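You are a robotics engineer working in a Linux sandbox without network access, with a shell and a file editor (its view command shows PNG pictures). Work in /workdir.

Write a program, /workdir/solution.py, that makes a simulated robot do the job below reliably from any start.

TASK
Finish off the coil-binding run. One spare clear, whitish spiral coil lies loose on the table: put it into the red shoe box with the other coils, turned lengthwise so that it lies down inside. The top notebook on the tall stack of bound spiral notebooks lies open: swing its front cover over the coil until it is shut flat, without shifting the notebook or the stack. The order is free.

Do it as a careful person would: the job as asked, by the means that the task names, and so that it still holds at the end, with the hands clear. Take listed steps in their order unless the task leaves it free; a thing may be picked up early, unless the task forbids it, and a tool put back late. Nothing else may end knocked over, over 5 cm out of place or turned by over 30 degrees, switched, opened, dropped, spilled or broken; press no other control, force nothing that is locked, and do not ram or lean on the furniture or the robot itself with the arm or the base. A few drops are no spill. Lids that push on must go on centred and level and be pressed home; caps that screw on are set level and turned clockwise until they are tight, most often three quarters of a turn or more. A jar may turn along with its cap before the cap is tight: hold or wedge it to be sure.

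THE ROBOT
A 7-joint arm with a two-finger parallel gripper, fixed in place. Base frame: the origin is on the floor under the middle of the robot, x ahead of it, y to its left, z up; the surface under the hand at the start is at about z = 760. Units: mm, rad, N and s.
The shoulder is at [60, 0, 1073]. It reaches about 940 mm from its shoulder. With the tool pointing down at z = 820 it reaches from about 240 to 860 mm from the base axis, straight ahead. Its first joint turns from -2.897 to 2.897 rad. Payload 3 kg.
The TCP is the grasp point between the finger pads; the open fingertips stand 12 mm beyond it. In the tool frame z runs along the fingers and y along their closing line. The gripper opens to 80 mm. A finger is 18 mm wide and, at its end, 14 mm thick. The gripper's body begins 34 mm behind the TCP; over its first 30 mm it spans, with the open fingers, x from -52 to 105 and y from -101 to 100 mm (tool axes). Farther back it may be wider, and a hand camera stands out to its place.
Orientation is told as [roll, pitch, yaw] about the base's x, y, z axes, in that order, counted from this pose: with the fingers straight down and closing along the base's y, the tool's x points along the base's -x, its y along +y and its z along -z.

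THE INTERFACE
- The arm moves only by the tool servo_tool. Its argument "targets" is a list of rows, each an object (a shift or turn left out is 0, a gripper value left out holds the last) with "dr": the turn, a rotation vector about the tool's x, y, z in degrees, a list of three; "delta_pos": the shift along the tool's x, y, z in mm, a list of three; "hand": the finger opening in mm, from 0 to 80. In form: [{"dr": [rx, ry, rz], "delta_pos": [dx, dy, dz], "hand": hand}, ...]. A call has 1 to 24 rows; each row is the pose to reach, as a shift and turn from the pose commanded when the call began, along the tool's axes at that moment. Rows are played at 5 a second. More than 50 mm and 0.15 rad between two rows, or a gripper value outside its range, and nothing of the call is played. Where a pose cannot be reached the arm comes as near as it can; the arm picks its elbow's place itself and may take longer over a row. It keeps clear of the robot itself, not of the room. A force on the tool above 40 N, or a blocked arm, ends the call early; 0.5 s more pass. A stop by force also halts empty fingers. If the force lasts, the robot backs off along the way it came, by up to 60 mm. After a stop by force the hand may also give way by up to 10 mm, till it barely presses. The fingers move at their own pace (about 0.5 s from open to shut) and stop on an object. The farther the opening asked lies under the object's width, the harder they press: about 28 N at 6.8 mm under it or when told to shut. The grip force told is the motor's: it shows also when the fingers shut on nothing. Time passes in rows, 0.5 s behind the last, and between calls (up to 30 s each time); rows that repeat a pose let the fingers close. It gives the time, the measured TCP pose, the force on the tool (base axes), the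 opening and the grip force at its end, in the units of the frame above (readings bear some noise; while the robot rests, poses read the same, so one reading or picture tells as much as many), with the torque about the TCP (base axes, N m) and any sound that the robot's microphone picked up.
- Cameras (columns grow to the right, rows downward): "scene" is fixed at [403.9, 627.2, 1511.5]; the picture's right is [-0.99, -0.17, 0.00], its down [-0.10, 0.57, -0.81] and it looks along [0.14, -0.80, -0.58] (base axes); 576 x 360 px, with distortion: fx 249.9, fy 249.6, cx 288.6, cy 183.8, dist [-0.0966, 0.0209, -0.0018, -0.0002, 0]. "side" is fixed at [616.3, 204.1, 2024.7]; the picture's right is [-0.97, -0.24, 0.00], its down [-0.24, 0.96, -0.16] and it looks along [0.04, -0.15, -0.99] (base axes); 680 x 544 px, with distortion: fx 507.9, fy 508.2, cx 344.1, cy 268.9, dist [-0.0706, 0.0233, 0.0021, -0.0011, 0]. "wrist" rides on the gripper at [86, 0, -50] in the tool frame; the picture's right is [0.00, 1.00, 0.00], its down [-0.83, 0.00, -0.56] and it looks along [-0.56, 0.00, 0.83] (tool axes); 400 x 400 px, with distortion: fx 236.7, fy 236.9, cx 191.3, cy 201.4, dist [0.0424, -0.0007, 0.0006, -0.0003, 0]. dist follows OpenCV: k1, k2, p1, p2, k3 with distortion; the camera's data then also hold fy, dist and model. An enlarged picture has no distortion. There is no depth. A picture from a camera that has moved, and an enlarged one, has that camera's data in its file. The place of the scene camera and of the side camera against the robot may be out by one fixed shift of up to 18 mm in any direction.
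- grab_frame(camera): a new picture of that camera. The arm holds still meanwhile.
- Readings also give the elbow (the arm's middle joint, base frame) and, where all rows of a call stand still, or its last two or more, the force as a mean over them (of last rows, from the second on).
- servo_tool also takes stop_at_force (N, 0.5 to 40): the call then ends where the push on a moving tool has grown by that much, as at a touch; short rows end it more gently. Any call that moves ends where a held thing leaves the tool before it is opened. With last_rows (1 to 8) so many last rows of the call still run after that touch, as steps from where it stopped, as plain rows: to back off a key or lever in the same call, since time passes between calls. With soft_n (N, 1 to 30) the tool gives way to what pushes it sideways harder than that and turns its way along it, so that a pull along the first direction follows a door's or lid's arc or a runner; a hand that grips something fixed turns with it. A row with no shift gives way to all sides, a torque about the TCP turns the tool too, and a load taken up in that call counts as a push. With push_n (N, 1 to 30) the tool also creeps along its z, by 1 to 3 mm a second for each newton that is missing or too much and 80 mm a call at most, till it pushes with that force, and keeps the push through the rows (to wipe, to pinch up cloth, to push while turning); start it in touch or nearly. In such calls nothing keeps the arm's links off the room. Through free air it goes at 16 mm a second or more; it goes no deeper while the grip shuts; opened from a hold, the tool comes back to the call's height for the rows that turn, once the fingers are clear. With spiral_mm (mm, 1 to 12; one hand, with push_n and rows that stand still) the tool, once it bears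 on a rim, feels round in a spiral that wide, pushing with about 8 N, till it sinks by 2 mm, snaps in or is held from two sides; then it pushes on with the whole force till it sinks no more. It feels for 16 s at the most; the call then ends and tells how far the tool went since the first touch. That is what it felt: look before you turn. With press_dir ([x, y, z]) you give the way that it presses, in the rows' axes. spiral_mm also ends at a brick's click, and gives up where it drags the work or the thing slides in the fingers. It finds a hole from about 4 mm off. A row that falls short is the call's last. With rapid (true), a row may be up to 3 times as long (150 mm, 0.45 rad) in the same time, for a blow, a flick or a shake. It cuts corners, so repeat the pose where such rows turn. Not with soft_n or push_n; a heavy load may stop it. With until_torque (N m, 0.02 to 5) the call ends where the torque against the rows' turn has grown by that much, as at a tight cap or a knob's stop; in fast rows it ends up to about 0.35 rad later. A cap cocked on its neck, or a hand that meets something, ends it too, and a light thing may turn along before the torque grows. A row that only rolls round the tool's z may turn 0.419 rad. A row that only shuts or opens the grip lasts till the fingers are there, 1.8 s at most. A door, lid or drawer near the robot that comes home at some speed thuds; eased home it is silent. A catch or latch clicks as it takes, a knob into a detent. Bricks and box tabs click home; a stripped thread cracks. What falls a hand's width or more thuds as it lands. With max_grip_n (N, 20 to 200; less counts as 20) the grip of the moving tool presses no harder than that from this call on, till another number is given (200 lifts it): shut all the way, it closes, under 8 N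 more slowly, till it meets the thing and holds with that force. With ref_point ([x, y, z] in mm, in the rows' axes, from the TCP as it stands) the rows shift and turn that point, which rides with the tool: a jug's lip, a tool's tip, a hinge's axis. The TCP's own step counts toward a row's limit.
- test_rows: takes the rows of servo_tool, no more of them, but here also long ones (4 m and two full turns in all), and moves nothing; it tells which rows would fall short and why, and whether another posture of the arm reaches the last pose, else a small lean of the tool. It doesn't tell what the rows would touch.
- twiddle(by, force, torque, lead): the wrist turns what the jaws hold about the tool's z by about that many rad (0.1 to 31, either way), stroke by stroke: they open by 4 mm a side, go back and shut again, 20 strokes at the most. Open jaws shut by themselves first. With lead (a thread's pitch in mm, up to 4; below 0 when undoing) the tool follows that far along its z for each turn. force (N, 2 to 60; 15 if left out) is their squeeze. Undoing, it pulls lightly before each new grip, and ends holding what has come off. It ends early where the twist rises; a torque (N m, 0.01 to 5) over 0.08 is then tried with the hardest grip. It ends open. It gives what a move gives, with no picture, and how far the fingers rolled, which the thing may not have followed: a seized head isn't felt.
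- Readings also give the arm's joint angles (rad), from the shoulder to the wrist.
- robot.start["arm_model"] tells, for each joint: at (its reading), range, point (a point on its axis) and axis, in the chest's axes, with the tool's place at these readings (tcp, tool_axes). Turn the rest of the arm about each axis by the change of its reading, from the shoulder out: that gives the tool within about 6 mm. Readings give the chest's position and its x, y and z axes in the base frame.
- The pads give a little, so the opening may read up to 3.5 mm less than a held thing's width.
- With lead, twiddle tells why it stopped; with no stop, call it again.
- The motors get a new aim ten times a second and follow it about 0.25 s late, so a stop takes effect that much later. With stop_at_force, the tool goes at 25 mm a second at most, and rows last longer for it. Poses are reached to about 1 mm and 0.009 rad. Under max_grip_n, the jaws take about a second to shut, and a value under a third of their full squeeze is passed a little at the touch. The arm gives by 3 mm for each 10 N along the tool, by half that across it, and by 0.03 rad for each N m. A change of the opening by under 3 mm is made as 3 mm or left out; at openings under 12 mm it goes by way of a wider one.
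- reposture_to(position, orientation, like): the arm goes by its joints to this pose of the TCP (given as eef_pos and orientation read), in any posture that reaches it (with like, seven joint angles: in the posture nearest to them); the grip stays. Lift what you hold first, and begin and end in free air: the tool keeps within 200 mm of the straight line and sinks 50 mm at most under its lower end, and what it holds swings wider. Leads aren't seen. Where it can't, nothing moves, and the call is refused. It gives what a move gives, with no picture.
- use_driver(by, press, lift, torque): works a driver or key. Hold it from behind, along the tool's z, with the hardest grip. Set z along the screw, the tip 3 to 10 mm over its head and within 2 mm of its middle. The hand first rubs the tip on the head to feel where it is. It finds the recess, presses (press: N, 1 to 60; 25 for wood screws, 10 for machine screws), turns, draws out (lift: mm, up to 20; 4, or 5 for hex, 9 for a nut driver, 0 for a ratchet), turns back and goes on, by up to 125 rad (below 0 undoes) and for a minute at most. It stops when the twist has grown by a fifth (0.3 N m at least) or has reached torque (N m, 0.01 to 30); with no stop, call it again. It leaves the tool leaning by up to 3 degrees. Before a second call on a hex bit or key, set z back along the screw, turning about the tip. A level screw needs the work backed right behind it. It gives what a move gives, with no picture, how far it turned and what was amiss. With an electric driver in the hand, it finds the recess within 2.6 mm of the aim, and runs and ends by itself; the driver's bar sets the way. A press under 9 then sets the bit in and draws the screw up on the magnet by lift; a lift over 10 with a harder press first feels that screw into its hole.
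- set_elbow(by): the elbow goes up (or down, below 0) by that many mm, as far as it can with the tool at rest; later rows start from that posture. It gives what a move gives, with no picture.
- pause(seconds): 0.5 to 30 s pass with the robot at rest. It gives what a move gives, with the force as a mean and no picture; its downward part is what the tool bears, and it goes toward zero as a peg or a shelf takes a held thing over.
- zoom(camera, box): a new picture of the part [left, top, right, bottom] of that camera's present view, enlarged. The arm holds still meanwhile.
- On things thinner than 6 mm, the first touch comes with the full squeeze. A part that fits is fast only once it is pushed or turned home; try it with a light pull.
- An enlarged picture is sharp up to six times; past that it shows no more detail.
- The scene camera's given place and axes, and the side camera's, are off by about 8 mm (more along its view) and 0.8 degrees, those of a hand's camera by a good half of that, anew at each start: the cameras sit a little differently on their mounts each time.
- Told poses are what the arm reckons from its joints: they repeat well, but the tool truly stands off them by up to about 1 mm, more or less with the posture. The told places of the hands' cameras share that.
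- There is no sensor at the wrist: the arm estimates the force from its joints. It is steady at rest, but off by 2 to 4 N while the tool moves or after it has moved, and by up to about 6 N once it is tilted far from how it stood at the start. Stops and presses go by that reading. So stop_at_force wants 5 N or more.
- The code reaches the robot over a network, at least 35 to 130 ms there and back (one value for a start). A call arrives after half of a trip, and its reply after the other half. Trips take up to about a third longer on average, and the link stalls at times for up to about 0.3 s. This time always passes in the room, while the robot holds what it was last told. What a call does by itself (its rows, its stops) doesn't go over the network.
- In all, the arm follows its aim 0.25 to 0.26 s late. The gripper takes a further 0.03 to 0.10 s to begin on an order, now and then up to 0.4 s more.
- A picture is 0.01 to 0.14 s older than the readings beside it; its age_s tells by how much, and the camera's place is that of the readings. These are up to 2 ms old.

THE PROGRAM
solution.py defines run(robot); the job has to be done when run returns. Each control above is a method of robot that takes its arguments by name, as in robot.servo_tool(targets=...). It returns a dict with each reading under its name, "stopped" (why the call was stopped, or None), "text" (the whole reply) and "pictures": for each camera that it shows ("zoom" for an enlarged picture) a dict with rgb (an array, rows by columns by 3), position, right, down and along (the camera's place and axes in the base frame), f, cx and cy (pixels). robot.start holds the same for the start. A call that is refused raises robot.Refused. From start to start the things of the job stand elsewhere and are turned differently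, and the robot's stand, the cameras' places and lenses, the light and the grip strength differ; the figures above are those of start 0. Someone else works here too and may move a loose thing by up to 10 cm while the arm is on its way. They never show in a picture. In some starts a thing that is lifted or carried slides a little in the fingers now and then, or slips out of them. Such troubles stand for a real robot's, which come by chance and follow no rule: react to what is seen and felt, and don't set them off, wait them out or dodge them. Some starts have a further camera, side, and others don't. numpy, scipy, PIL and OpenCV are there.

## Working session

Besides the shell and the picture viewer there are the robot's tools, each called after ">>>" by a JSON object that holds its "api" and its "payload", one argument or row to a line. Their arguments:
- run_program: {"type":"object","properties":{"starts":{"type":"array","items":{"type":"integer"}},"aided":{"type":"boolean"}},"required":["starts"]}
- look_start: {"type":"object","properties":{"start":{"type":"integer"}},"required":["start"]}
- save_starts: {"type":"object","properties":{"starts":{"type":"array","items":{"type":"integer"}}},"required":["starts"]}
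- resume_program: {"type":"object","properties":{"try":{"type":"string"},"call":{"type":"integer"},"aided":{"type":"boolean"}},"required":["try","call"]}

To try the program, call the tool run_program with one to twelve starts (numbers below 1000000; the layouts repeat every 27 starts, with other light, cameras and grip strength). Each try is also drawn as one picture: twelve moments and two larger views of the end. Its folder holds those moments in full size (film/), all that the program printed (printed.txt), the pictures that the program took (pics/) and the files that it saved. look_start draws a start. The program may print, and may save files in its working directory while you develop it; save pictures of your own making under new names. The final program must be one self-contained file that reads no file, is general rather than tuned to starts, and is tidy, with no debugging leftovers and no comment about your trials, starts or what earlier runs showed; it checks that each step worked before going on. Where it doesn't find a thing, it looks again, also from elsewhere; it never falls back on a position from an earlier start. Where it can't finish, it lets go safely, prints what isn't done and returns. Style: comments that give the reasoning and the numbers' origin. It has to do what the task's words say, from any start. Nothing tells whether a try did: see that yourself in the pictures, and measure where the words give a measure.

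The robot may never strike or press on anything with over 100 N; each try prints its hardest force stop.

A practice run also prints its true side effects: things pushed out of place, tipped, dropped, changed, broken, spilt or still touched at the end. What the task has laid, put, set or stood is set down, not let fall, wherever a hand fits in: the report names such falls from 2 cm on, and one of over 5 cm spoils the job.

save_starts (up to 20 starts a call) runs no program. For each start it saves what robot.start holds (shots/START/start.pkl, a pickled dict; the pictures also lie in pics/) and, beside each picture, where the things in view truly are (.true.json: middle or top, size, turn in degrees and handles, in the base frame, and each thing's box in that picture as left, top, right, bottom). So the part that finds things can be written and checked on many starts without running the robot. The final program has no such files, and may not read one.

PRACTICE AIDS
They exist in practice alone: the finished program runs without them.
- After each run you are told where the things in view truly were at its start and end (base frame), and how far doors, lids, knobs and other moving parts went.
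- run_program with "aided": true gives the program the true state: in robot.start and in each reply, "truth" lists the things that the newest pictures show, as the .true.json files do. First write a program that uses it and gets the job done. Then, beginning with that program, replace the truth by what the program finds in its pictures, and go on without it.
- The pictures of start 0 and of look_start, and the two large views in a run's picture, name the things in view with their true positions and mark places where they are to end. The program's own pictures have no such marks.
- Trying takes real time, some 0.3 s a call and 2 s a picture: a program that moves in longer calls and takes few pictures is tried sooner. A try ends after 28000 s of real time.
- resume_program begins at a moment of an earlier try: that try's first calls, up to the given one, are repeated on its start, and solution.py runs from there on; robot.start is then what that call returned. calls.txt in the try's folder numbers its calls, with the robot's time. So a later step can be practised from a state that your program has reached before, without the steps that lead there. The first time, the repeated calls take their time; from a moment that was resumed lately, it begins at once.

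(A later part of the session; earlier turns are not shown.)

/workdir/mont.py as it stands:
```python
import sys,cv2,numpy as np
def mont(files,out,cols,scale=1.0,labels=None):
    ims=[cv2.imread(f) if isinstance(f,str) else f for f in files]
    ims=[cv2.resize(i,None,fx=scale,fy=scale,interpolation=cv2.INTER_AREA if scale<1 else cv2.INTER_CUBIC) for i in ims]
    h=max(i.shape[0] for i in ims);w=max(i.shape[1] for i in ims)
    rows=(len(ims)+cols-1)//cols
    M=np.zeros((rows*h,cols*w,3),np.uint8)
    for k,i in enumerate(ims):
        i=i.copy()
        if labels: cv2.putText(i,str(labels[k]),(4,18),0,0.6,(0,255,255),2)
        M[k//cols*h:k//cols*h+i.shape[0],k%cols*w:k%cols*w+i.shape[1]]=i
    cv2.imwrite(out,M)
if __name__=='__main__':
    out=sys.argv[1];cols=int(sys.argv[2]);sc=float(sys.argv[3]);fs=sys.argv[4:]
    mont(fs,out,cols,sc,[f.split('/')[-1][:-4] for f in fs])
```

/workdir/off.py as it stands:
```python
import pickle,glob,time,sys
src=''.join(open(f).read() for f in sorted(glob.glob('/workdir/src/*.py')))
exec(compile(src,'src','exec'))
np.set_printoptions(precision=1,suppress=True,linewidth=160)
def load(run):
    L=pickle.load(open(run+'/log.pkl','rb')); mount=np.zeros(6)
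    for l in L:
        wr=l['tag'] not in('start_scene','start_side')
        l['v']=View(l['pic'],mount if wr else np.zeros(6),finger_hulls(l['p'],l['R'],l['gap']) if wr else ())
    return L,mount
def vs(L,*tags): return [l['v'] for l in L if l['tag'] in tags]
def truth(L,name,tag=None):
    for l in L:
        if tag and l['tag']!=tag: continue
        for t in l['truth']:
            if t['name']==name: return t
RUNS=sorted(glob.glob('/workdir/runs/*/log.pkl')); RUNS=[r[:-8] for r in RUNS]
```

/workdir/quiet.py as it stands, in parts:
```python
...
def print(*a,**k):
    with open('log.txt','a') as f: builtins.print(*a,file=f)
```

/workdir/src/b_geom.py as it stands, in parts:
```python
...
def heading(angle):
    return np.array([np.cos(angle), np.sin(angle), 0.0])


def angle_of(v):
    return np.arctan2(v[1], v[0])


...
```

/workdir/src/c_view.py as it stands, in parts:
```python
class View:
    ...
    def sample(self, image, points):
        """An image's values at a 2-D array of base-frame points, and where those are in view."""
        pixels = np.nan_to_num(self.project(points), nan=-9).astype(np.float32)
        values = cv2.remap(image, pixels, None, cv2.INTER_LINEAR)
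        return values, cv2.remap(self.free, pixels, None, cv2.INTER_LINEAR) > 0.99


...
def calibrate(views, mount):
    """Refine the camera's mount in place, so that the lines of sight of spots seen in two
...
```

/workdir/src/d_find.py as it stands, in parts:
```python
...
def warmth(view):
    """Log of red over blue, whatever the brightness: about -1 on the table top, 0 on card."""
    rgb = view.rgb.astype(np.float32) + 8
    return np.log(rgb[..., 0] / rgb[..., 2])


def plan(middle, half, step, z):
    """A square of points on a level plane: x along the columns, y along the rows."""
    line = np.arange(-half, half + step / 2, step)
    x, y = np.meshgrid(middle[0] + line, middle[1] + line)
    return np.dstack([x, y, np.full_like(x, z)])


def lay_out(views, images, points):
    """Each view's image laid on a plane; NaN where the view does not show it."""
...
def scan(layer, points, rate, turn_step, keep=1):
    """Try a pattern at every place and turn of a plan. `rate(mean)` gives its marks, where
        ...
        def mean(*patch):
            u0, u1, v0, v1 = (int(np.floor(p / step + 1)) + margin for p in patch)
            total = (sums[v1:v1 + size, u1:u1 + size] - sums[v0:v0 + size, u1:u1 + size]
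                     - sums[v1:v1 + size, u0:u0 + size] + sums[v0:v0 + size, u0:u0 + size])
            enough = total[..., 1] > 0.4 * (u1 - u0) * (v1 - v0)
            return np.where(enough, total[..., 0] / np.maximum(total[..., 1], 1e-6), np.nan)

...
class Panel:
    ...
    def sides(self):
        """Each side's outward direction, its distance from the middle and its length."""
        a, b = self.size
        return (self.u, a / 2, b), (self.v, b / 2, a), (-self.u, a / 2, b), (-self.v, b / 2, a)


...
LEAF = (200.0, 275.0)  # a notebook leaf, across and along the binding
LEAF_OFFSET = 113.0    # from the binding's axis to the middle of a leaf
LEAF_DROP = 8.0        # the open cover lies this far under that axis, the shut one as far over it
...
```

View /workdir/v/a.png

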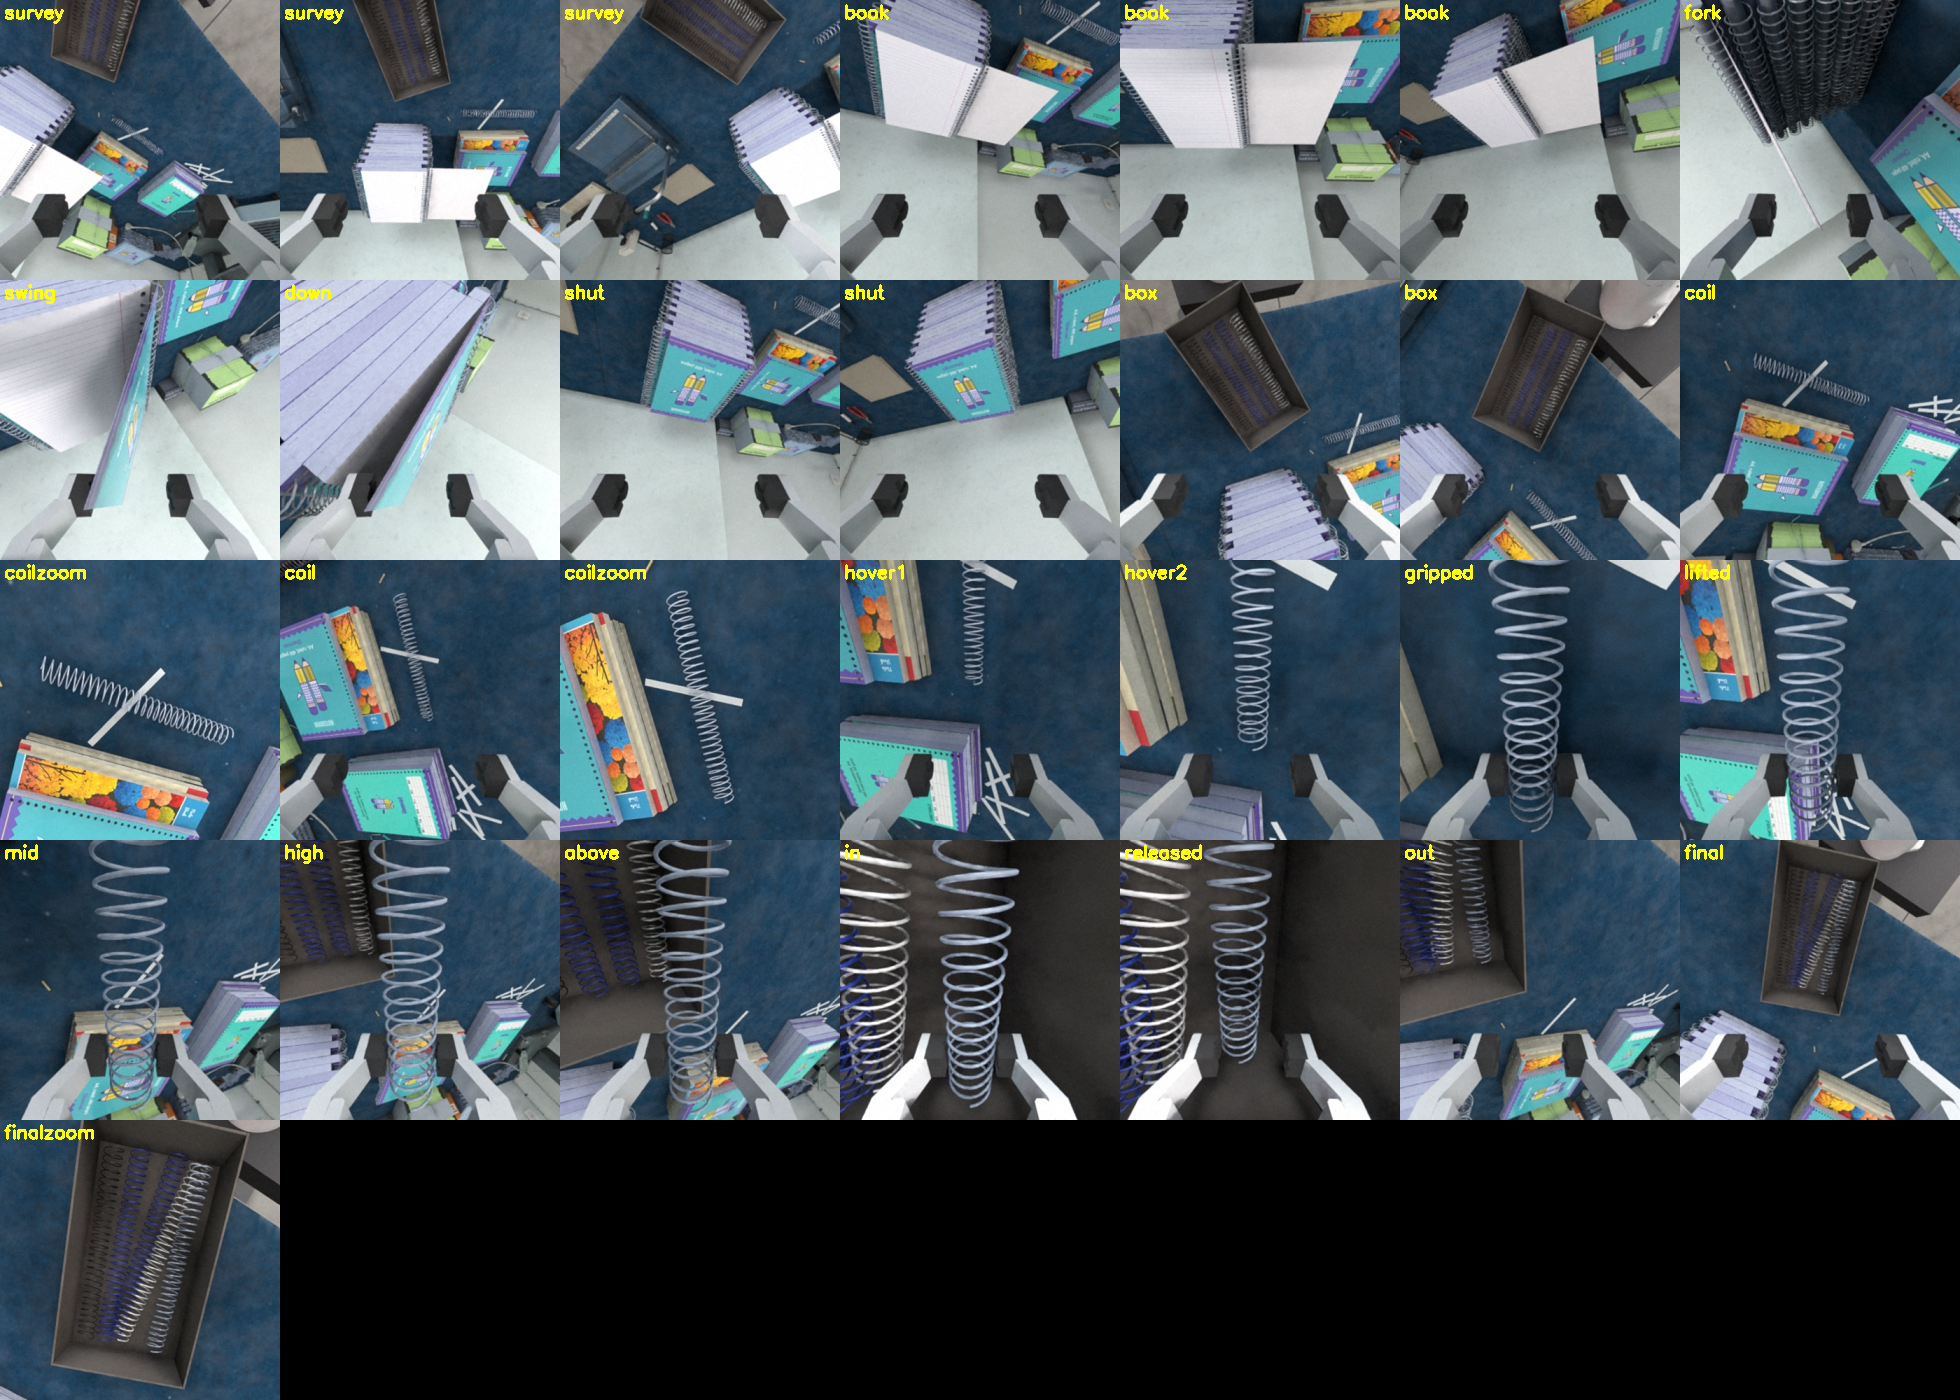

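```bash
cd /workdir && cat tab.py && python3 tab.py | cut -c1-220
```

```text
import pickle,json,glob,os,sys
import numpy as np
for i in sorted(int(os.path.basename(d)) for d in glob.glob('shots/*')):
    s=pickle.load(open(f'shots/{i}/start.pkl','rb'))
    th={}
    for f in glob.glob(f'shots/{i}/pics/*.true.json'):
        for t in json.load(open(f))['things']: th[t['name']]=t
    c=th.get('binding coil',{});b=th.get('shoe box',{});n=th.get('notebook cover',{})
    print(i,list(s['pictures']),s['eef_pos'],s['orientation'],s['chest position'], 'scene',s['pictures']['scene']['position'])
    print('    coil',c.get('centre'),c.get('size'),c.get('yaw'),c.get('tilt'),c.get('foot_top_z'),'| box',b.get('centre'),b.get('size'),b.get('yaw'))
    print('    cover',n.get('centre'),n.get('handles'),n.get('axis'),n.get('pivot'),n.get('now'), [k for k in th if k not in('binding coil','shoe box','notebook cover')])
0 ['scene', 'wrist', 'side'] [467.8, -15.6, 1406.0] [0.0, 0.0, 0.002] [-0.1, 0.1, 1073.1] scene [ 403.9  627.2 1511.5]
    coil [635.0, 288.0, 775.0] [30.0, 287.0, 30.0] -1.0 13 [756.0, 793.0] | box [529.0, -109.0, 816.0] [185.0, 315.0, 112.0] -14.0
    cover [853.0, 108.0, 1012.0] [[854.0, 199.0, 1011.0]] [-1.0, 0.02, 0.0] [851.0, -5.0, 1020.0] 180.0 []
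1 ['scene', 'wrist', 'side'] [331.2, -226.1, 1401.8] [0.0, 0.002, 0.0] [0.2, 0.0, 1072.9] scene [ 402.6 -480.2 1667.7]
    coil [635.0, 238.0, 775.0] [30.0, 287.0, 30.0] -1.0 13 [756.0, 793.0] | box [413.0, -150.0, 816.0] [185.0, 315.0, 112.0] -76.0
    cover [853.0, 58.0, 1012.0] [[854.0, 149.0, 1011.0]] [-1.0, 0.02, 0.0] [851.0, -55.0, 1020.0] 180.0 []
2 ['scene', 'wrist', 'side'] [457.1, 23.9, 1412.6] [0.002, -0.002, 0.0] [-0.0, -0.1, 1073.1] scene [ 233.5 -487.9 1666. ]
    coil [635.0, 388.0, 775.0] [30.0, 287.0, 30.0] -1.0 13 [756.0, 793.0] | box [383.0, -157.0, 816.0] [185.0, 315.0, 112.0] -135.0
    cover [853.0, 208.0, 1012.0] [[854.0, 299.0, 1011.0]] [-1.0, 0.02, 0.0] [851.0, 95.0, 1020.0] 180.0 []
3 ['scene', 'wrist', 'side'] [387.2, -9.4, 1461.2] [0.0, 0.0, 0.0] [-0.2, 0.1, 1073.0] scene [  71.9  496.5 1670.1]
    coil [635.0, 338.0, 775.0] [30.0, 287.0, 30.0] -1.0 13 [756.0, 793.0] | box [372.0, -24.0, 816.0] [185.0, 315.0, 112.0] -71.0
    cover [853.0, 158.0, 1012.0] [[854.0, 248.0, 1011.0]] [-1.0, 0.02, 0.0] [851.0, 45.0, 1020.0] 180.0 []
4 ['scene', 'wrist', 'side'] [337.2, -233.9, 1431.8] [0.0, 0.0, 0.0] [-0.0, -0.3, 1073.0] scene [  66.5  482.2 1513.2]
    coil [635.0, 338.0, 775.0] [30.0, 287.0, 30.0] -1.0 13 [756.0, 793.0] | box [398.0, -207.0, 816.0] [185.0, 315.0, 112.0] -34.0
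    cover [853.0, 158.0, 1012.0] [[854.0, 248.0, 1011.0]] [-1.0, 0.02, 0.0] [851.0, 45.0, 1020.0] 180.0 []
5 ['scene', 'wrist', 'side'] [381.2, -152.7, 1433.3] [0.0, -0.002, 0.0] [0.2, -0.1, 1072.9] scene [  65.1 -492.3 1665.1]
    coil [688.0, -210.0, 775.0] [30.0, 287.0, 30.0] -46.0 13 [756.0, 793.0] | box [265.0, -394.0, 816.0] [185.0, 315.0, 112.0] -76.0
    cover [715.0, -491.0, 1012.0] [[780.0, -428.0, 1011.0]] [-0.69, 0.72, 0.0] [633.0, -569.0, 1020.0] 180.0 []
6 ['scene', 'wrist', 'side'] [410.5, 5.4, 1417.8] [0.002, -0.002, -0.002] [0.0, -0.1, 1073.0] scene [ 227.1 -481.5 1667.6]
    coil [635.0, 338.0, 775.0] [30.0, 287.0, 30.0] -1.0 13 [756.0, 793.0] | box [439.0, -80.0, 816.0] [185.0, 315.0, 112.0] -138.0
    cover [853.0, 158.0, 1012.0] [[854.0, 248.0, 1011.0]] [-1.0, 0.02, 0.0] [851.0, 45.0, 1020.0] 180.0 []
7 ['scene', 'wrist', 'side'] [408.6, -40.4, 1423.9] [0.0, 0.0, 0.0] [0.0, -0.1, 1072.9] scene [  71.3  640.6 1671.6]
    coil [635.0, 338.0, 775.0] [30.0, 287.0, 30.0] -1.0 13 [756.0, 793.0] | box [368.0, -190.0, 816.0] [185.0, 315.0, 112.0] -40.0
    cover [853.0, 158.0, 1012.0] [[854.0, 249.0, 1011.0]] [-1.0, 0.02, 0.0] [851.0, 45.0, 1020.0] 180.0 []
8 ['scene', 'wrist', 'side'] [396.3, -11.6, 1447.6] [0.0, 0.0, 0.0] [0.2, -0.1, 1073.1] scene [ 242.4  636.9 1516.4]
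    coil [635.0, 238.0, 775.0] [30.0, 287.0, 30.0] -1.0 13 [756.0, 793.0] | box [418.0, -168.0, 816.0] [185.0, 315.0, 112.0] -19.0
    cover [853.0, 58.0, 1012.0] [[854.0, 149.0, 1011.0]] [-1.0, 0.02, 0.0] [851.0, -55.0, 1020.0] 180.0 []
9 ['scene', 'wrist', 'side'] [437.7, 45.3, 1402.9] [0.0, 0.002, 0.0] [-0.0, 0.0, 1072.9] scene [ 222.3  626.  1512.8]
    coil [635.0, 338.0, 775.0] [30.0, 287.0, 30.0] -1.0 13 [756.0, 793.0] | box [410.0, -34.0, 816.0] [185.0, 315.0, 112.0] -96.0
    cover [853.0, 158.0, 1012.0] [[854.0, 248.0, 1011.0]] [-1.0, 0.02, 0.0] [851.0, 45.0, 1020.0] 180.0 []
10 ['scene', 'wrist', 'side'] [342.2, -228.7, 1372.7] [-0.002, 0.0, 0.0] [0.0, -0.1, 1073.0] scene [ 235.8  631.8 1512.7]
    coil [635.0, 238.0, 775.0] [30.0, 287.0, 30.0] -1.0 13 [756.0, 793.0] | box [496.0, -97.0, 816.0] [185.0, 315.0, 112.0] -83.0
    cover [853.0, 58.0, 1012.0] [[854.0, 148.0, 1011.0]] [-1.0, 0.02, 0.0] [851.0, -55.0, 1020.0] 180.0 []
11 ['scene', 'wrist', 'side'] [401.1, -86.7, 1459.5] [0.0, 0.0, 0.002] [0.1, -0.0, 1073.0] scene [  58.4  480.7 1668.8]
    coil [635.0, 338.0, 775.0] [30.0, 287.0, 30.0] -1.0 13 [756.0, 793.0] | box [444.0, -187.0, 816.0] [185.0, 315.0, 112.0] -98.0
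    cover [853.0, 158.0, 1012.0] [[854.0, 248.0, 1011.0]] [-1.0, 0.02, 0.0] [851.0, 45.0, 1020.0] 180.0 []
12 ['scene', 'wrist', 'side'] [188.3, -447.4, 1366.7] [0.002, 0.0, -0.002] [-0.1, -0.1, 1073.1] scene [ 395.1 -640.7 1661.5]
    coil [688.0, -281.0, 775.0] [30.0, 287.0, 30.0] -46.0 13 [756.0, 793.0] | box [326.0, -431.0, 816.0] [185.0, 315.0, 112.0] -77.0
    cover [715.0, -562.0, 1012.0] [[780.0, -499.0, 1011.0]] [-0.69, 0.72, 0.0] [634.0, -640.0, 1020.0] 180.0 []
13 ['scene', 'wrist', 'side'] [466.1, -135.2, 1398.4] [0.0, 0.0, 0.0] [-0.0, -0.1, 1073.0] scene [ 230.7  480.2 1510.5]
    coil [635.0, 338.0, 775.0] [30.0, 287.0, 30.0] -1.0 13 [756.0, 793.0] | box [472.0, -225.0, 816.0] [185.0, 315.0, 112.0] -60.0
    cover [853.0, 158.0, 1012.0] [[854.0, 248.0, 1011.0]] [-1.0, 0.02, 0.0] [851.0, 45.0, 1020.0] 180.0 []
14 ['scene', 'wrist', 'side'] [387.9, 190.8, 1418.9] [0.0, 0.0, -0.002] [0.0, -0.1, 1073.0] scene [  68.8  643.5 1667.6]
    coil [635.0, 288.0, 775.0] [30.0, 287.0, 30.0] -1.0 13 [756.0, 793.0] | box [454.0, -48.0, 816.0] [185.0, 315.0, 112.0] -63.0
    cover [853.0, 108.0, 1012.0] [[854.0, 199.0, 1011.0]] [-1.0, 0.02, 0.0] [851.0, -5.0, 1020.0] 180.0 []
15 ['scene', 'wrist', 'side'] [299.1, 281.3, 1443.2] [0.004, 0.0, 0.004] [-0.1, -0.1, 1073.1] scene [  64.1 -632.1 1671. ]
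    coil [635.0, 338.0, 775.0] [30.0, 287.0, 30.0] -1.0 13 [756.0, 793.0] | box [467.0, -164.0, 816.0] [185.0, 315.0, 112.0] -146.0
    cover [853.0, 158.0, 1012.0] [[854.0, 249.0, 1011.0]] [-1.0, 0.02, 0.0] [851.0, 45.0, 1020.0] 180.0 []
16 ['scene', 'wrist', 'side'] [427.6, 3.5, 1413.0] [0.0, 0.0, 0.0] [0.3, 0.1, 1073.0] scene [ 231.3  484.  1667.2]
    coil [635.0, 388.0, 775.0] [30.0, 287.0, 30.0] -1.0 13 [756.0, 793.0] | box [473.0, -140.0, 816.0] [185.0, 315.0, 112.0] -48.0
    cover [853.0, 208.0, 1012.0] [[854.0, 299.0, 1011.0]] [-1.0, 0.02, 0.0] [851.0, 95.0, 1020.0] 180.0 []
17 ['scene', 'wrist', 'side'] [424.0, -155.3, 1387.5] [0.002, 0.0, -0.002] [-0.1, -0.1, 1073.1] scene [ 241.1  637.5 1513.6]
    coil [635.0, 288.0, 775.0] [30.0, 287.0, 30.0] -1.0 13 [756.0, 793.0] | box [450.0, -190.0, 816.0] [185.0, 315.0, 112.0] -36.0
    cover [853.0, 108.0, 1012.0] [[854.0, 199.0, 1011.0]] [-1.0, 0.02, 0.0] [851.0, -5.0, 1020.0] 180.0 []
18 ['scene', 'wrist', 'side'] [327.1, -247.8, 1447.8] [-0.002, 0.002, 0.0] [-0.0, -0.0, 1073.0] scene [  69.7  483.9 1515.1]
    coil [635.0, 288.0, 775.0] [30.0, 287.0, 30.0] -1.0 13 [756.0, 793.0] | box [457.0, -200.0, 816.0] [185.0, 315.0, 112.0] -36.0
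    cover [853.0, 108.0, 1012.0] [[854.0, 198.0, 1011.0]] [-1.0, 0.02, 0.0] [851.0, -5.0, 1020.0] 180.0 []
19 ['scene', 'wrist', 'side'] [332.7, 228.6, 1412.8] [0.0, 0.0, 0.0] [0.1, -0.0, 1073.0] scene [ 231.1  628.7 1512.7]
    coil [635.0, 388.0, 775.0] [30.0, 287.0, 30.0] -1.0 13 [756.0, 793.0] | box [389.0, 23.0, 816.0] [185.0, 315.0, 112.0] -76.0
    cover [853.0, 208.0, 1012.0] [[854.0, 299.0, 1011.0]] [-1.0, 0.02, 0.0] [851.0, 95.0, 1020.0] 180.0 []
20 ['scene', 'wrist', 'side'] [358.9, -272.5, 1432.9] [-0.002, -0.002, 0.002] [-0.1, -0.0, 1073.0] scene [  56.9  476.7 1513.2]
    coil [635.0, 288.0, 775.0] [30.0, 287.0, 30.0] -1.0 13 [756.0, 793.0] | box [499.0, -192.0, 816.0] [185.0, 315.0, 112.0] -146.0
    cover [853.0, 108.0, 1012.0] [[854.0, 199.0, 1011.0]] [-1.0, 0.02, 0.0] [851.0, -5.0, 1020.0] 180.0 []
21 ['scene', 'wrist', 'side'] [477.5, 30.7, 1384.9] [0.0, 0.0, -0.002] [0.2, 0.1, 1073.0] scene [  68.6 -494.  1667.3]
    coil [635.0, 338.0, 775.0] [30.0, 287.0, 30.0] -1.0 13 [756.0, 793.0] | box [373.0, -145.0, 816.0] [185.0, 315.0, 112.0] -114.0
    cover [853.0, 158.0, 1012.0] [[854.0, 248.0, 1011.0]] [-1.0, 0.02, 0.0] [851.0, 45.0, 1020.0] 180.0 []
22 ['scene', 'wrist', 'side'] [459.5, 151.8, 1368.0] [0.0, 0.0, -0.002] [-0.0, 0.1, 1072.9] scene [ 229.9 -632.4 1667.9]
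    coil [635.0, 288.0, 775.0] [30.0, 287.0, 30.0] -1.0 13 [756.0, 793.0] | box [363.0, -174.0, 816.0] [185.0, 315.0, 112.0] -142.0
    cover [853.0, 108.0, 1012.0] [[854.0, 198.0, 1011.0]] [-1.0, 0.02, 0.0] [851.0, -5.0, 1020.0] 180.0 []
23 ['scene', 'wrist', 'side'] [282.2, 348.4, 1388.9] [0.0, 0.0, 0.0] [0.2, 0.1, 1072.9] scene [  63.  -485.1 1667.4]
    coil [635.0, 388.0, 775.0] [30.0, 287.0, 30.0] -1.0 13 [756.0, 793.0] | box [473.0, -156.0, 816.0] [185.0, 315.0, 112.0] -114.0
    cover [853.0, 208.0, 1012.0] [[854.0, 298.0, 1011.0]] [-1.0, 0.02, 0.0] [851.0, 95.0, 1020.0] 180.0 []
24 ['scene', 'wrist', 'side'] [353.1, 137.0, 1457.6] [-0.004, -0.002, -0.002] [0.1, -0.1, 1073.0] scene [  68.   485.  1671.8]
    coil [635.0, 338.0, 775.0] [30.0, 287.0, 30.0] -1.0 13 [756.0, 793.0] | box [437.0, -22.0, 816.0] [185.0, 315.0, 112.0] -94.0
    cover [853.0, 158.0, 1012.0] [[854.0, 248.0, 1011.0]] [-1.0, 0.02, 0.0] [851.0, 45.0, 1020.0] 180.0 []
25 ['scene', 'wrist', 'side'] [393.7, -117.3, 1451.8] [0.0, 0.002, 0.0] [-0.2, 0.0, 1072.9] scene [ 239.5  638.3 1670.7]
    coil [635.0, 388.0, 775.0] [30.0, 287.0, 30.0] -1.0 13 [756.0, 793.0] | box [442.0, -143.0, 816.0] [185.0, 315.0, 112.0] -63.0
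    cover [853.0, 208.0, 1012.0] [[854.0, 298.0, 1011.0]] [-1.0, 0.02, 0.0] [851.0, 95.0, 1020.0] 180.0 []
26 ['scene', 'wrist', 'side'] [318.6, 259.7, 1422.3] [0.002, -0.002, 0.0] [-0.0, -0.2, 1073.0] scene [  60.9  627.6 1514.2]
    coil [635.0, 288.0, 775.0] [30.0, 287.0, 30.0] -1.0 13 [756.0, 793.0] | box [451.0, -248.0, 816.0] [185.0, 315.0, 112.0] -99.0
    cover [853.0, 108.0, 1012.0] [[854.0, 199.0, 1011.0]] [-1.0, 0.02, 0.0] [851.0, -5.0, 1020.0] 180.0 []
```

```bash
cd /workdir && sed -i 's/^LEAF_OFFSET = 113.0 /LEAF_OFFSET = 105.0 /' src/d_find.py && cat > t4.py <<'EOF'
from off import *
import pickle,os
M={}
for r in RUNS:
    L,m=load(r); s=r.split('/')[-1]
    calibrate(vs(L,'survey','book','box','coil','shut'),m); M[r]=m.copy()
    c=truth(L,'binding coil'); C=np.array(c['centre']); d=heading(np.radians(c['yaw']+90))
    V=vs(L,'coilzoom','hover2')
    I=[cv2.morphologyEx(cv2.GaussianBlur(v.rgb[...,0].astype(np.float32),(0,0),.7),cv2.MORPH_TOPHAT,np.ones((7,7))) for v in V]
    t=np.arange(-175,175,1.); th=np.linspace(0,2*np.pi,32,endpoint=False)
    def sig(x,pitch,rad,h):
        dd=heading(angle_of(d)+x[2]/140); n=np.cross(UP,dd)
        P=C+n*x[0]+UP*x[1]+t[:,None,None]*dd+rad*(np.cos(th)[:,None]*n+np.sin(th)[:,None]*UP)
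        out=[]
        for v,im in zip(V,I):
            val,seen=v.sample(im,P); out.append((np.minimum(val,60)*seen*np.exp(1j*(2*np.pi*t[:,None]/pitch-h*th))).mean(1))
        return np.array(out)
    best=max((abs(sig([0,0,0],p,14,h).mean(1)).sum(),p,h) for p in np.arange(8,13,.05) for h in(-1,1))
    f=optimize.minimize(lambda x:-abs(sig(x,x[3],x[4],best[2]).mean(1)).sum(),[.1,.1,.1,best[1],14],method='Nelder-Mead',options=dict(initial_simplex=np.r_[[[0,0,0,best[1],14]],np.array([0,0,0,best[1],14])+np.diag([1,1,1,.03,.5])]))
    print(s,np.round(best,2),np.round(f.x,3).tolist(),round(f.fun,2))
pickle.dump(M,open('mounts.pkl','wb'))
EOF
python3 t4.py
```

```text
007_start0 [19.5  9.7  1. ] [-0.175, -0.041, 1.345, 9.692, 13.879] -20.49
007_start12 [17.7  9.7  1. ] [1.003, -1.697, 0.609, 9.684, 13.937] -20.62
008_start1 [19.2  9.7  1. ] [0.347, -0.768, 0.963, 9.684, 13.859] -20.66
008_start10 [18.8  9.7  1. ] [0.328, -0.602, 1.283, 9.7, 13.876] -20.17
008_start19 [17.8  9.6  1. ] [-1.481, -3.354, 0.557, 9.716, 13.828] -19.68
008_start2 [20.1  9.7  1. ] [-0.325, -1.225, 0.453, 9.674, 13.86] -20.4
008_start3 [17.9  9.6  1. ] [-1.658, -3.988, 0.67, 9.726, 13.622] -19.26
008_start4 [18.7  9.7  1. ] [0.756, -0.963, 0.479, 9.682, 13.871] -20.57
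008_start5 [16.8  9.7  1. ] [-1.881, -0.575, 0.814, 9.681, 13.897] -20.2
008_start7 [19.8  9.7  1. ] [-0.026, -0.682, 0.816, 9.692, 13.879] -20.36
```

```bash
cd /workdir && cat > src/e_coil.py <<'EOF'
COIL_LENGTH, COIL_RADIUS, COIL_PITCH = 287.0, 13.9, 9.69  # radius to the middle of the wire
COIL_HALF = 15.0                                          # half its outer width


def glints(view):
    """How far thin lines stand out in red, where what lies behind them is the blue table top."""
    rgb = np.log(cv2.GaussianBlur(view.rgb.astype(np.float32), (0, 0), 0.6) + 12)
    ground = cv2.morphologyEx(rgb, cv2.MORPH_OPEN, np.ones((5, 5)))
    on_blue = np.clip((ground[..., 2] - ground[..., 0] - 0.15) / 0.15, 0, 1)
    return np.minimum(rgb[..., 0] - ground[..., 0], 0.5) * on_blue


def guess_coil(views, table, middle=(150, 0), half=900):
    """Places on the table where a band of the coil's size is full of thin bright lines."""
    points = plan(middle, half, 4, table + COIL_HALF)
    layers = lay_out(views, [glints(v) for v in views], points)
    count = np.isfinite(layers).sum(0)
    layer = np.where(count > 0, np.nansum(layers, 0) / np.maximum(count, 1), np.nan)

    def rate(mean):
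        band = np.min([mean(u, u + 70, -12, 12) for u in (-140, -70, 0, 70)], 0)
        return band - np.fmax(mean(-140, 140, 22, 38), mean(-140, 140, -38, -22))

    return scan(layer, points, rate, 4, keep=4)
EOF
cat > t5.py <<'EOF'
from off import *
M=pickle.load(open('mounts.pkl','rb'))
tiles=[]
for r in RUNS:
    L,m=load(r); m[:]=M[r]; s=r.split('/')[-1]
    c=truth(L,'binding coil'); C=np.array(c['centre'])
    for tags in (('survey',),('survey','book','shut','box'),('coil',)):
        t0=time.time(); F=guess_coil(vs(L,*tags),760)
        print(s,len(tags),[(round(f[0],3),np.round(f[1]-C)[:2].tolist(),round(np.degrees(f[2])-c['yaw']-90)) for f in F[:3]],round(time.time()-t0,1))
    V=vs(L,'survey','book','shut','box'); P=plan((500,0),600,3,775)
    import warnings; warnings.simplefilter('ignore')
    l=np.nan_to_num(np.nanmean(lay_out(V,[glints(v) for v in V],P),0))
    tiles.append(cv2.cvtColor(np.clip(l*900,0,255).astype(np.uint8),cv2.COLOR_GRAY2BGR))
from mont import mont
mont(tiles[:4],'v/a.png',4)
EOF
python3 t5.py
```

```text
007_start0 1 [(0.148, [3.0, 8.0], -1), (0.089, [-65.0, 472.0], 19), (0.06, [-9.0, -240.0], 71)] 1.1
007_start0 4 [(0.182, [-1.0, -16.0], -1), (0.089, [-65.0, 472.0], 19), (0.063, [-405.0, -280.0], 3)] 1.1
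007_start0 1 [(0.231, [3.0, -12.0], 3), (0.079, [355.0, 440.0], -1), (0.045, [199.0, 300.0], -89)] 0.9
007_start12 1 [(0.123, [-2.0, -3.0], 0), (0.097, [282.0, 373.0], 20), (0.076, [186.0, -103.0], 0)] 0.9
007_start12 4 [(0.144, [2.0, 5.0], 0), (0.097, [282.0, 373.0], 20), (0.046, [-478.0, -59.0], -28)] 1.1
007_start12 1 [(0.235, [6.0, 5.0], 0), (0.16, [-38.0, -347.0], 92), (0.046, [142.0, 141.0], 0)] 0.9
008_start1 1 [(0.193, [-1.0, -6.0], -1), (0.131, [-49.0, 406.0], 11), (0.098, [-273.0, -966.0], -1)] 0.8
008_start1 4 [(0.203, [-1.0, -2.0], -1), (0.131, [-49.0, 406.0], 11), (0.085, [-277.0, -1018.0], -1)] 1.0
008_start1 1 [(0.275, [207.0, -282.0], -89), (0.252, [-1.0, -10.0], 3), (0.08, [351.0, 394.0], -1)] 0.8
008_start10 1 [(0.096, [-1.0, 2.0], -1), (0.088, [-125.0, -818.0], -85), (0.083, [-53.0, 406.0], 11)] 0.8
008_start10 4 [(0.137, [-1.0, -2.0], -1), (0.089, [-125.0, -818.0], -85), (0.083, [-53.0, 406.0], 11)] 0.9
008_start10 1 [(0.229, [-1.0, -10.0], 3), (0.13, [199.0, -278.0], -89), (0.072, [359.0, 422.0], -1)] 0.8
008_start19 1 [(0.189, [211.0, -1148.0], 3), (0.086, [-277.0, -924.0], 3), (0.077, [-241.0, -304.0], -73)] 0.7
008_start19 4 [(0.126, [211.0, -1164.0], 3), (0.113, [-265.0, -308.0], -73), (0.086, [-277.0, -924.0], 3)] 0.8
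008_start19 1 [(0.208, [3.0, -8.0], -1), (0.063, [-37.0, 396.0], 7), (0.031, [299.0, 172.0], -89)] 0.7
008_start2 1 [(0.126, [-5.0, -32.0], -1), (0.116, [195.0, 92.0], -1), (0.073, [335.0, 400.0], 3)] 0.6
008_start2 4 [(0.134, [-1.0, -40.0], -1), (0.066, [187.0, 92.0], -1), (0.06, [-293.0, -876.0], -1)] 0.7
008_start2 1 [(0.24, [3.0, 20.0], -1), (0.059, [-21.0, 356.0], 7), (0.046, [-9.0, 204.0], 7)] 0.7
008_start3 1 [(0.09, [-1.0, -30.0], -1), (0.057, [-77.0, 378.0], 27), (0.043, [335.0, 434.0], -1)] 0.7
008_start3 4 [(0.129, [3.0, -26.0], -1), (0.057, [-77.0, 378.0], 27), (0.03, [-305.0, -246.0], -69)] 0.7
008_start3 1 [(0.216, [-1.0, -14.0], 3), (0.049, [-21.0, 366.0], 7), (0.047, [351.0, 434.0], -1)] 0.6
008_start4 1 [(0.064, [-45.0, -886.0], 3), (0.056, [-73.0, 374.0], 27), (0.055, [339.0, 426.0], -1)] 0.7
008_start4 4 [(0.056, [-73.0, 374.0], 27), (0.04, [323.0, 462.0], 7), (0.039, [-41.0, -934.0], 3)] 0.7
008_start4 1 [(0.12, [-1.0, 6.0], -1), (0.059, [-21.0, 374.0], 7), (0.043, [-9.0, 206.0], 7)] 0.6
008_start5 1 [(0.107, [2.0, -2.0], 0), (0.097, [274.0, 346.0], 20), (0.084, [194.0, -94.0], 0)] 0.6
008_start5 4 [(0.139, [10.0, 6.0], 0), (0.097, [274.0, 346.0], 20), (0.059, [-538.0, -94.0], -28)] 0.7
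008_start5 1 [(0.225, [-6.0, -10.0], 0), (0.051, [238.0, 274.0], 12), (0.048, [138.0, 146.0], 8)] 0.6
008_start7 1 [(0.111, [-1.0, -30.0], -1), (0.089, [-65.0, 366.0], 23), (0.063, [-309.0, -750.0], 51)] 0.7
008_start7 4 [(0.116, [-1.0, -34.0], -1), (0.089, [-65.0, 366.0], 23), (0.044, [319.0, 462.0], 7)] 0.7
008_start7 1 [(0.231, [-1.0, -14.0], 3), (0.061, [347.0, 434.0], -1), (0.04, [-9.0, 202.0], 3)] 0.5
```

View /workdir/v/a.png

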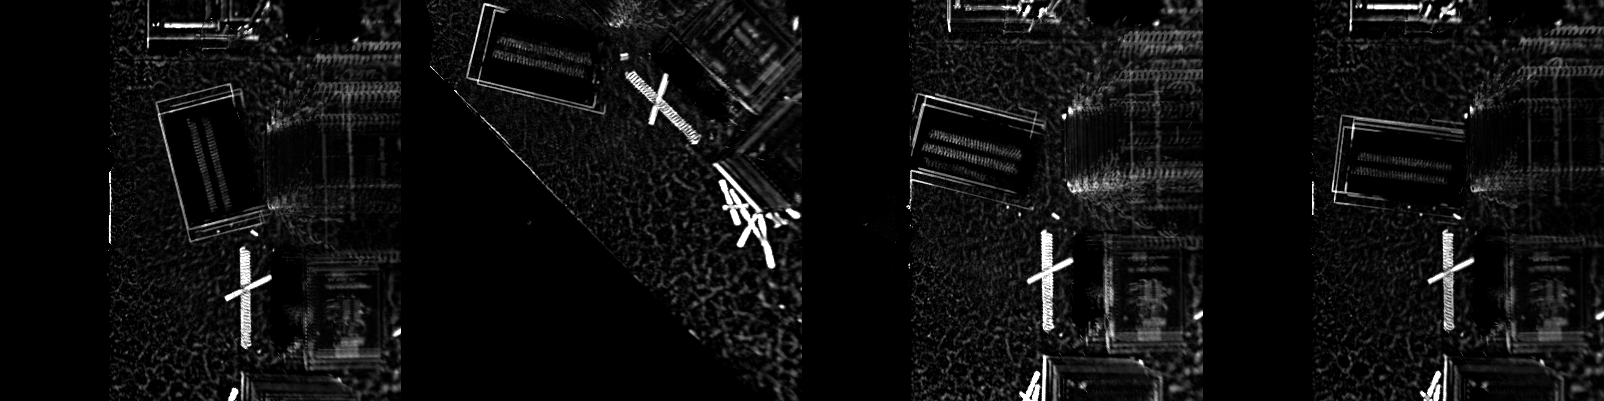

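```bash
cd /workdir && cat > t6.py <<'EOF'
from off import *
tiles=[]
for r in RUNS:
    L,m=load(r); s=r.split('/')[-1]
    v=vs(L,'survey')[0]; tiles.append(v.rgb[:,:,::-1].copy())
    c=truth(L,'binding coil'); C=np.array(c['centre'])
    out=[]
    for v in vs(L,'survey')[:2]+vs(L,'coil'):
        P=plan(C-[80,0,0],30,2,760); val,seen=v.sample(v.rgb,P)
        P=plan(C,10,1,775)+[0,80,0]; val2,seen2=v.sample(v.rgb,P)
        if seen.any(): out.append((np.median(val[seen],0).tolist(),np.round(val2[seen2].mean(0)).tolist() if seen2.any() else 0))
    print(s,out)
from mont import mont
mont(tiles,'v/a.png',5,labels=[r[-8:] for r in RUNS])
EOF
python3 t6.py
```

```text
007_start0 [([48.0, 83.0, 113.0], [100.0, 121.0, 145.0]), ([47.0, 80.0, 109.0], [100.0, 120.0, 144.0]), ([47.0, 82.0, 113.0], [88.0, 108.0, 130.0]), ([42.0, 74.0, 102.0], [77.0, 97.0, 118.0])]
007_start12 [([31.0, 59.0, 86.0], [26.0, 53.0, 77.0]), ([30.0, 59.0, 85.0], [29.0, 54.0, 77.0]), ([30.0, 58.0, 84.0], [23.0, 47.0, 69.0])]
008_start1 [([28.0, 58.0, 85.0], [77.0, 98.0, 121.0]), ([29.0, 60.0, 87.0], [76.0, 99.0, 122.0]), ([25.0, 54.0, 79.0], [62.0, 82.0, 102.0]), ([23.0, 50.0, 74.0], [49.0, 69.0, 88.0])]
008_start10 [([36.0, 66.0, 93.0], [88.0, 106.0, 128.0]), ([37.0, 68.0, 95.0], [94.0, 113.0, 136.0]), ([31.0, 59.0, 83.0], [74.0, 92.0, 111.0]), ([37.0, 68.0, 96.0], [75.0, 94.0, 115.0])]
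008_start19 [([30.0, 66.0, 102.0], [71.0, 100.0, 131.0]), ([21.0, 50.0, 79.0], [66.0, 90.0, 116.0]), ([29.0, 63.0, 98.0], [62.0, 88.0, 115.0]), ([27.0, 60.0, 93.0], [64.0, 90.0, 119.0])]
008_start2 [([33.0, 61.0, 85.0], [101.0, 112.0, 126.0]), ([27.0, 50.0, 72.0], [104.0, 108.0, 121.0]), ([36.0, 65.0, 91.0], [96.0, 110.0, 126.0]), ([28.0, 53.0, 75.0], [78.0, 90.0, 105.0])]
008_start3 [([39.0, 68.0, 91.0], [86.0, 102.0, 121.0]), ([40.0, 69.0, 93.0], [84.0, 99.0, 118.0]), ([35.0, 61.0, 83.0], [76.0, 88.0, 103.0]), ([34.0, 59.0, 80.0], [74.0, 87.0, 103.0])]
008_start4 [([48.0, 77.0, 94.0], [96.0, 107.0, 118.0]), ([44.0, 71.0, 87.0], [101.0, 109.0, 118.0]), ([40.0, 65.0, 81.0], [81.0, 88.0, 95.0]), ([39.0, 63.0, 78.0], [76.0, 85.0, 94.0])]
008_start5 [([28.0, 52.0, 74.0], [23.0, 48.0, 68.0]), ([27.0, 52.0, 73.0], [23.0, 47.0, 66.0]), ([22.0, 45.0, 64.0], [21.0, 42.0, 59.0]), ([27.0, 51.0, 72.0], [21.0, 44.0, 63.0])]
008_start7 [([25.0, 49.0, 71.0], [60.0, 74.0, 88.0]), ([17.0, 37.0, 54.0], [60.0, 69.0, 80.0]), ([22.0, 45.0, 65.0], [60.0, 72.0, 85.0]), ([25.0, 49.0, 69.0], [61.0, 75.0, 89.0])]
```

View /workdir/v/a.png

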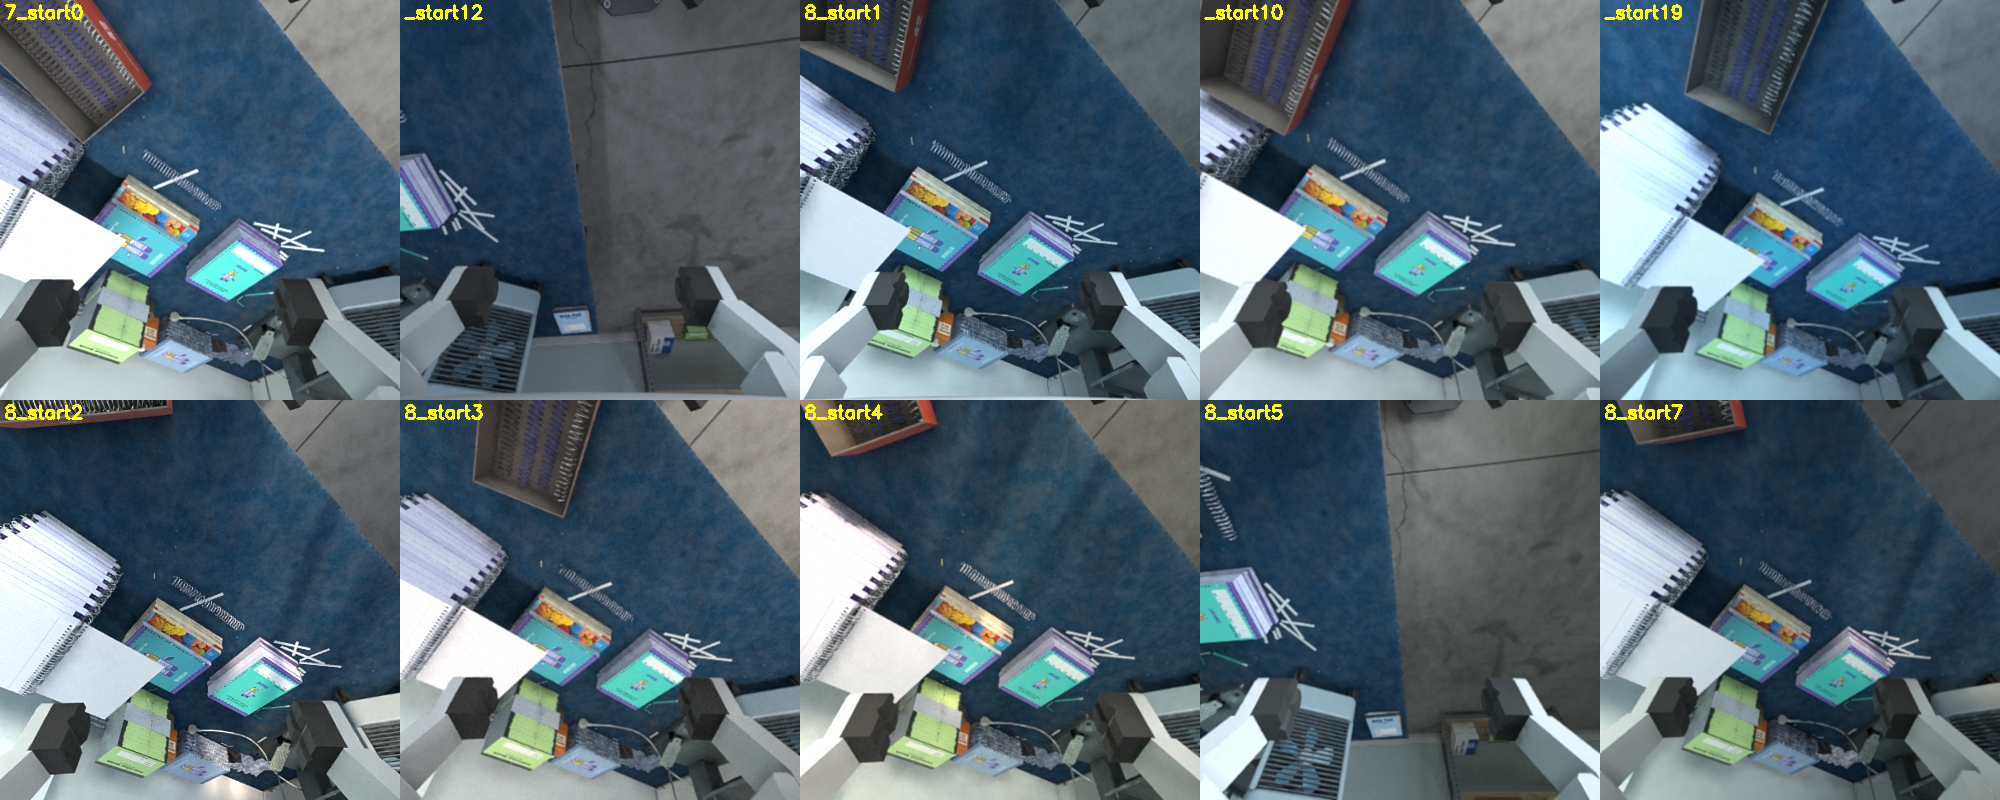

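```bash
cd /workdir && cat > src/e_coil.py <<'EOF'
COIL_LENGTH, COIL_RADIUS, COIL_PITCH = 287.0, 13.9, 9.69  # radius to the middle of the wire
COIL_HALF = 15.0                                          # half its outer width


def guess_coil(views, table, middle=(150, 0), half=900):
    """Places on the table where a band of the coil's size is less blue than both its sides."""
    points = plan(middle, half, 4, table + COIL_HALF)
    layers = np.minimum(lay_out(views, [warmth(v) for v in views], points), -0.1)

    def rate(mean):
        band = np.min([mean(u, u + 70, v, v + 12) for u in (-140, -70, 0, 70) for v in (-12, 0)], 0)
        return band - np.fmax(mean(-140, 140, 22, 38), mean(-140, 140, -38, -22))

    return scan(np.fmin.reduce(layers), points, rate, 4, keep=4)
EOF
python3 t5.py 2>&1 | grep -v glints | head -40
```

```text
007_start0 1 [(0.237, [3.0, 4.0], -1), (0.214, [-65.0, -1072.0], 3), (0.2, [167.0, 264.0], -85)] 0.8
007_start0 4 [(0.574, [-425.0, -216.0], 3), (0.336, [103.0, 20.0], -1), (0.214, [-65.0, -1072.0], 3)] 0.9
007_start0 1 [(0.3, [107.0, 8.0], -1), (0.229, [167.0, 264.0], -85), (0.22, [15.0, 392.0], -1)] 0.8
Traceback (most recent call last):
  File "/workdir/t5.py", line 12, in <module>
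```

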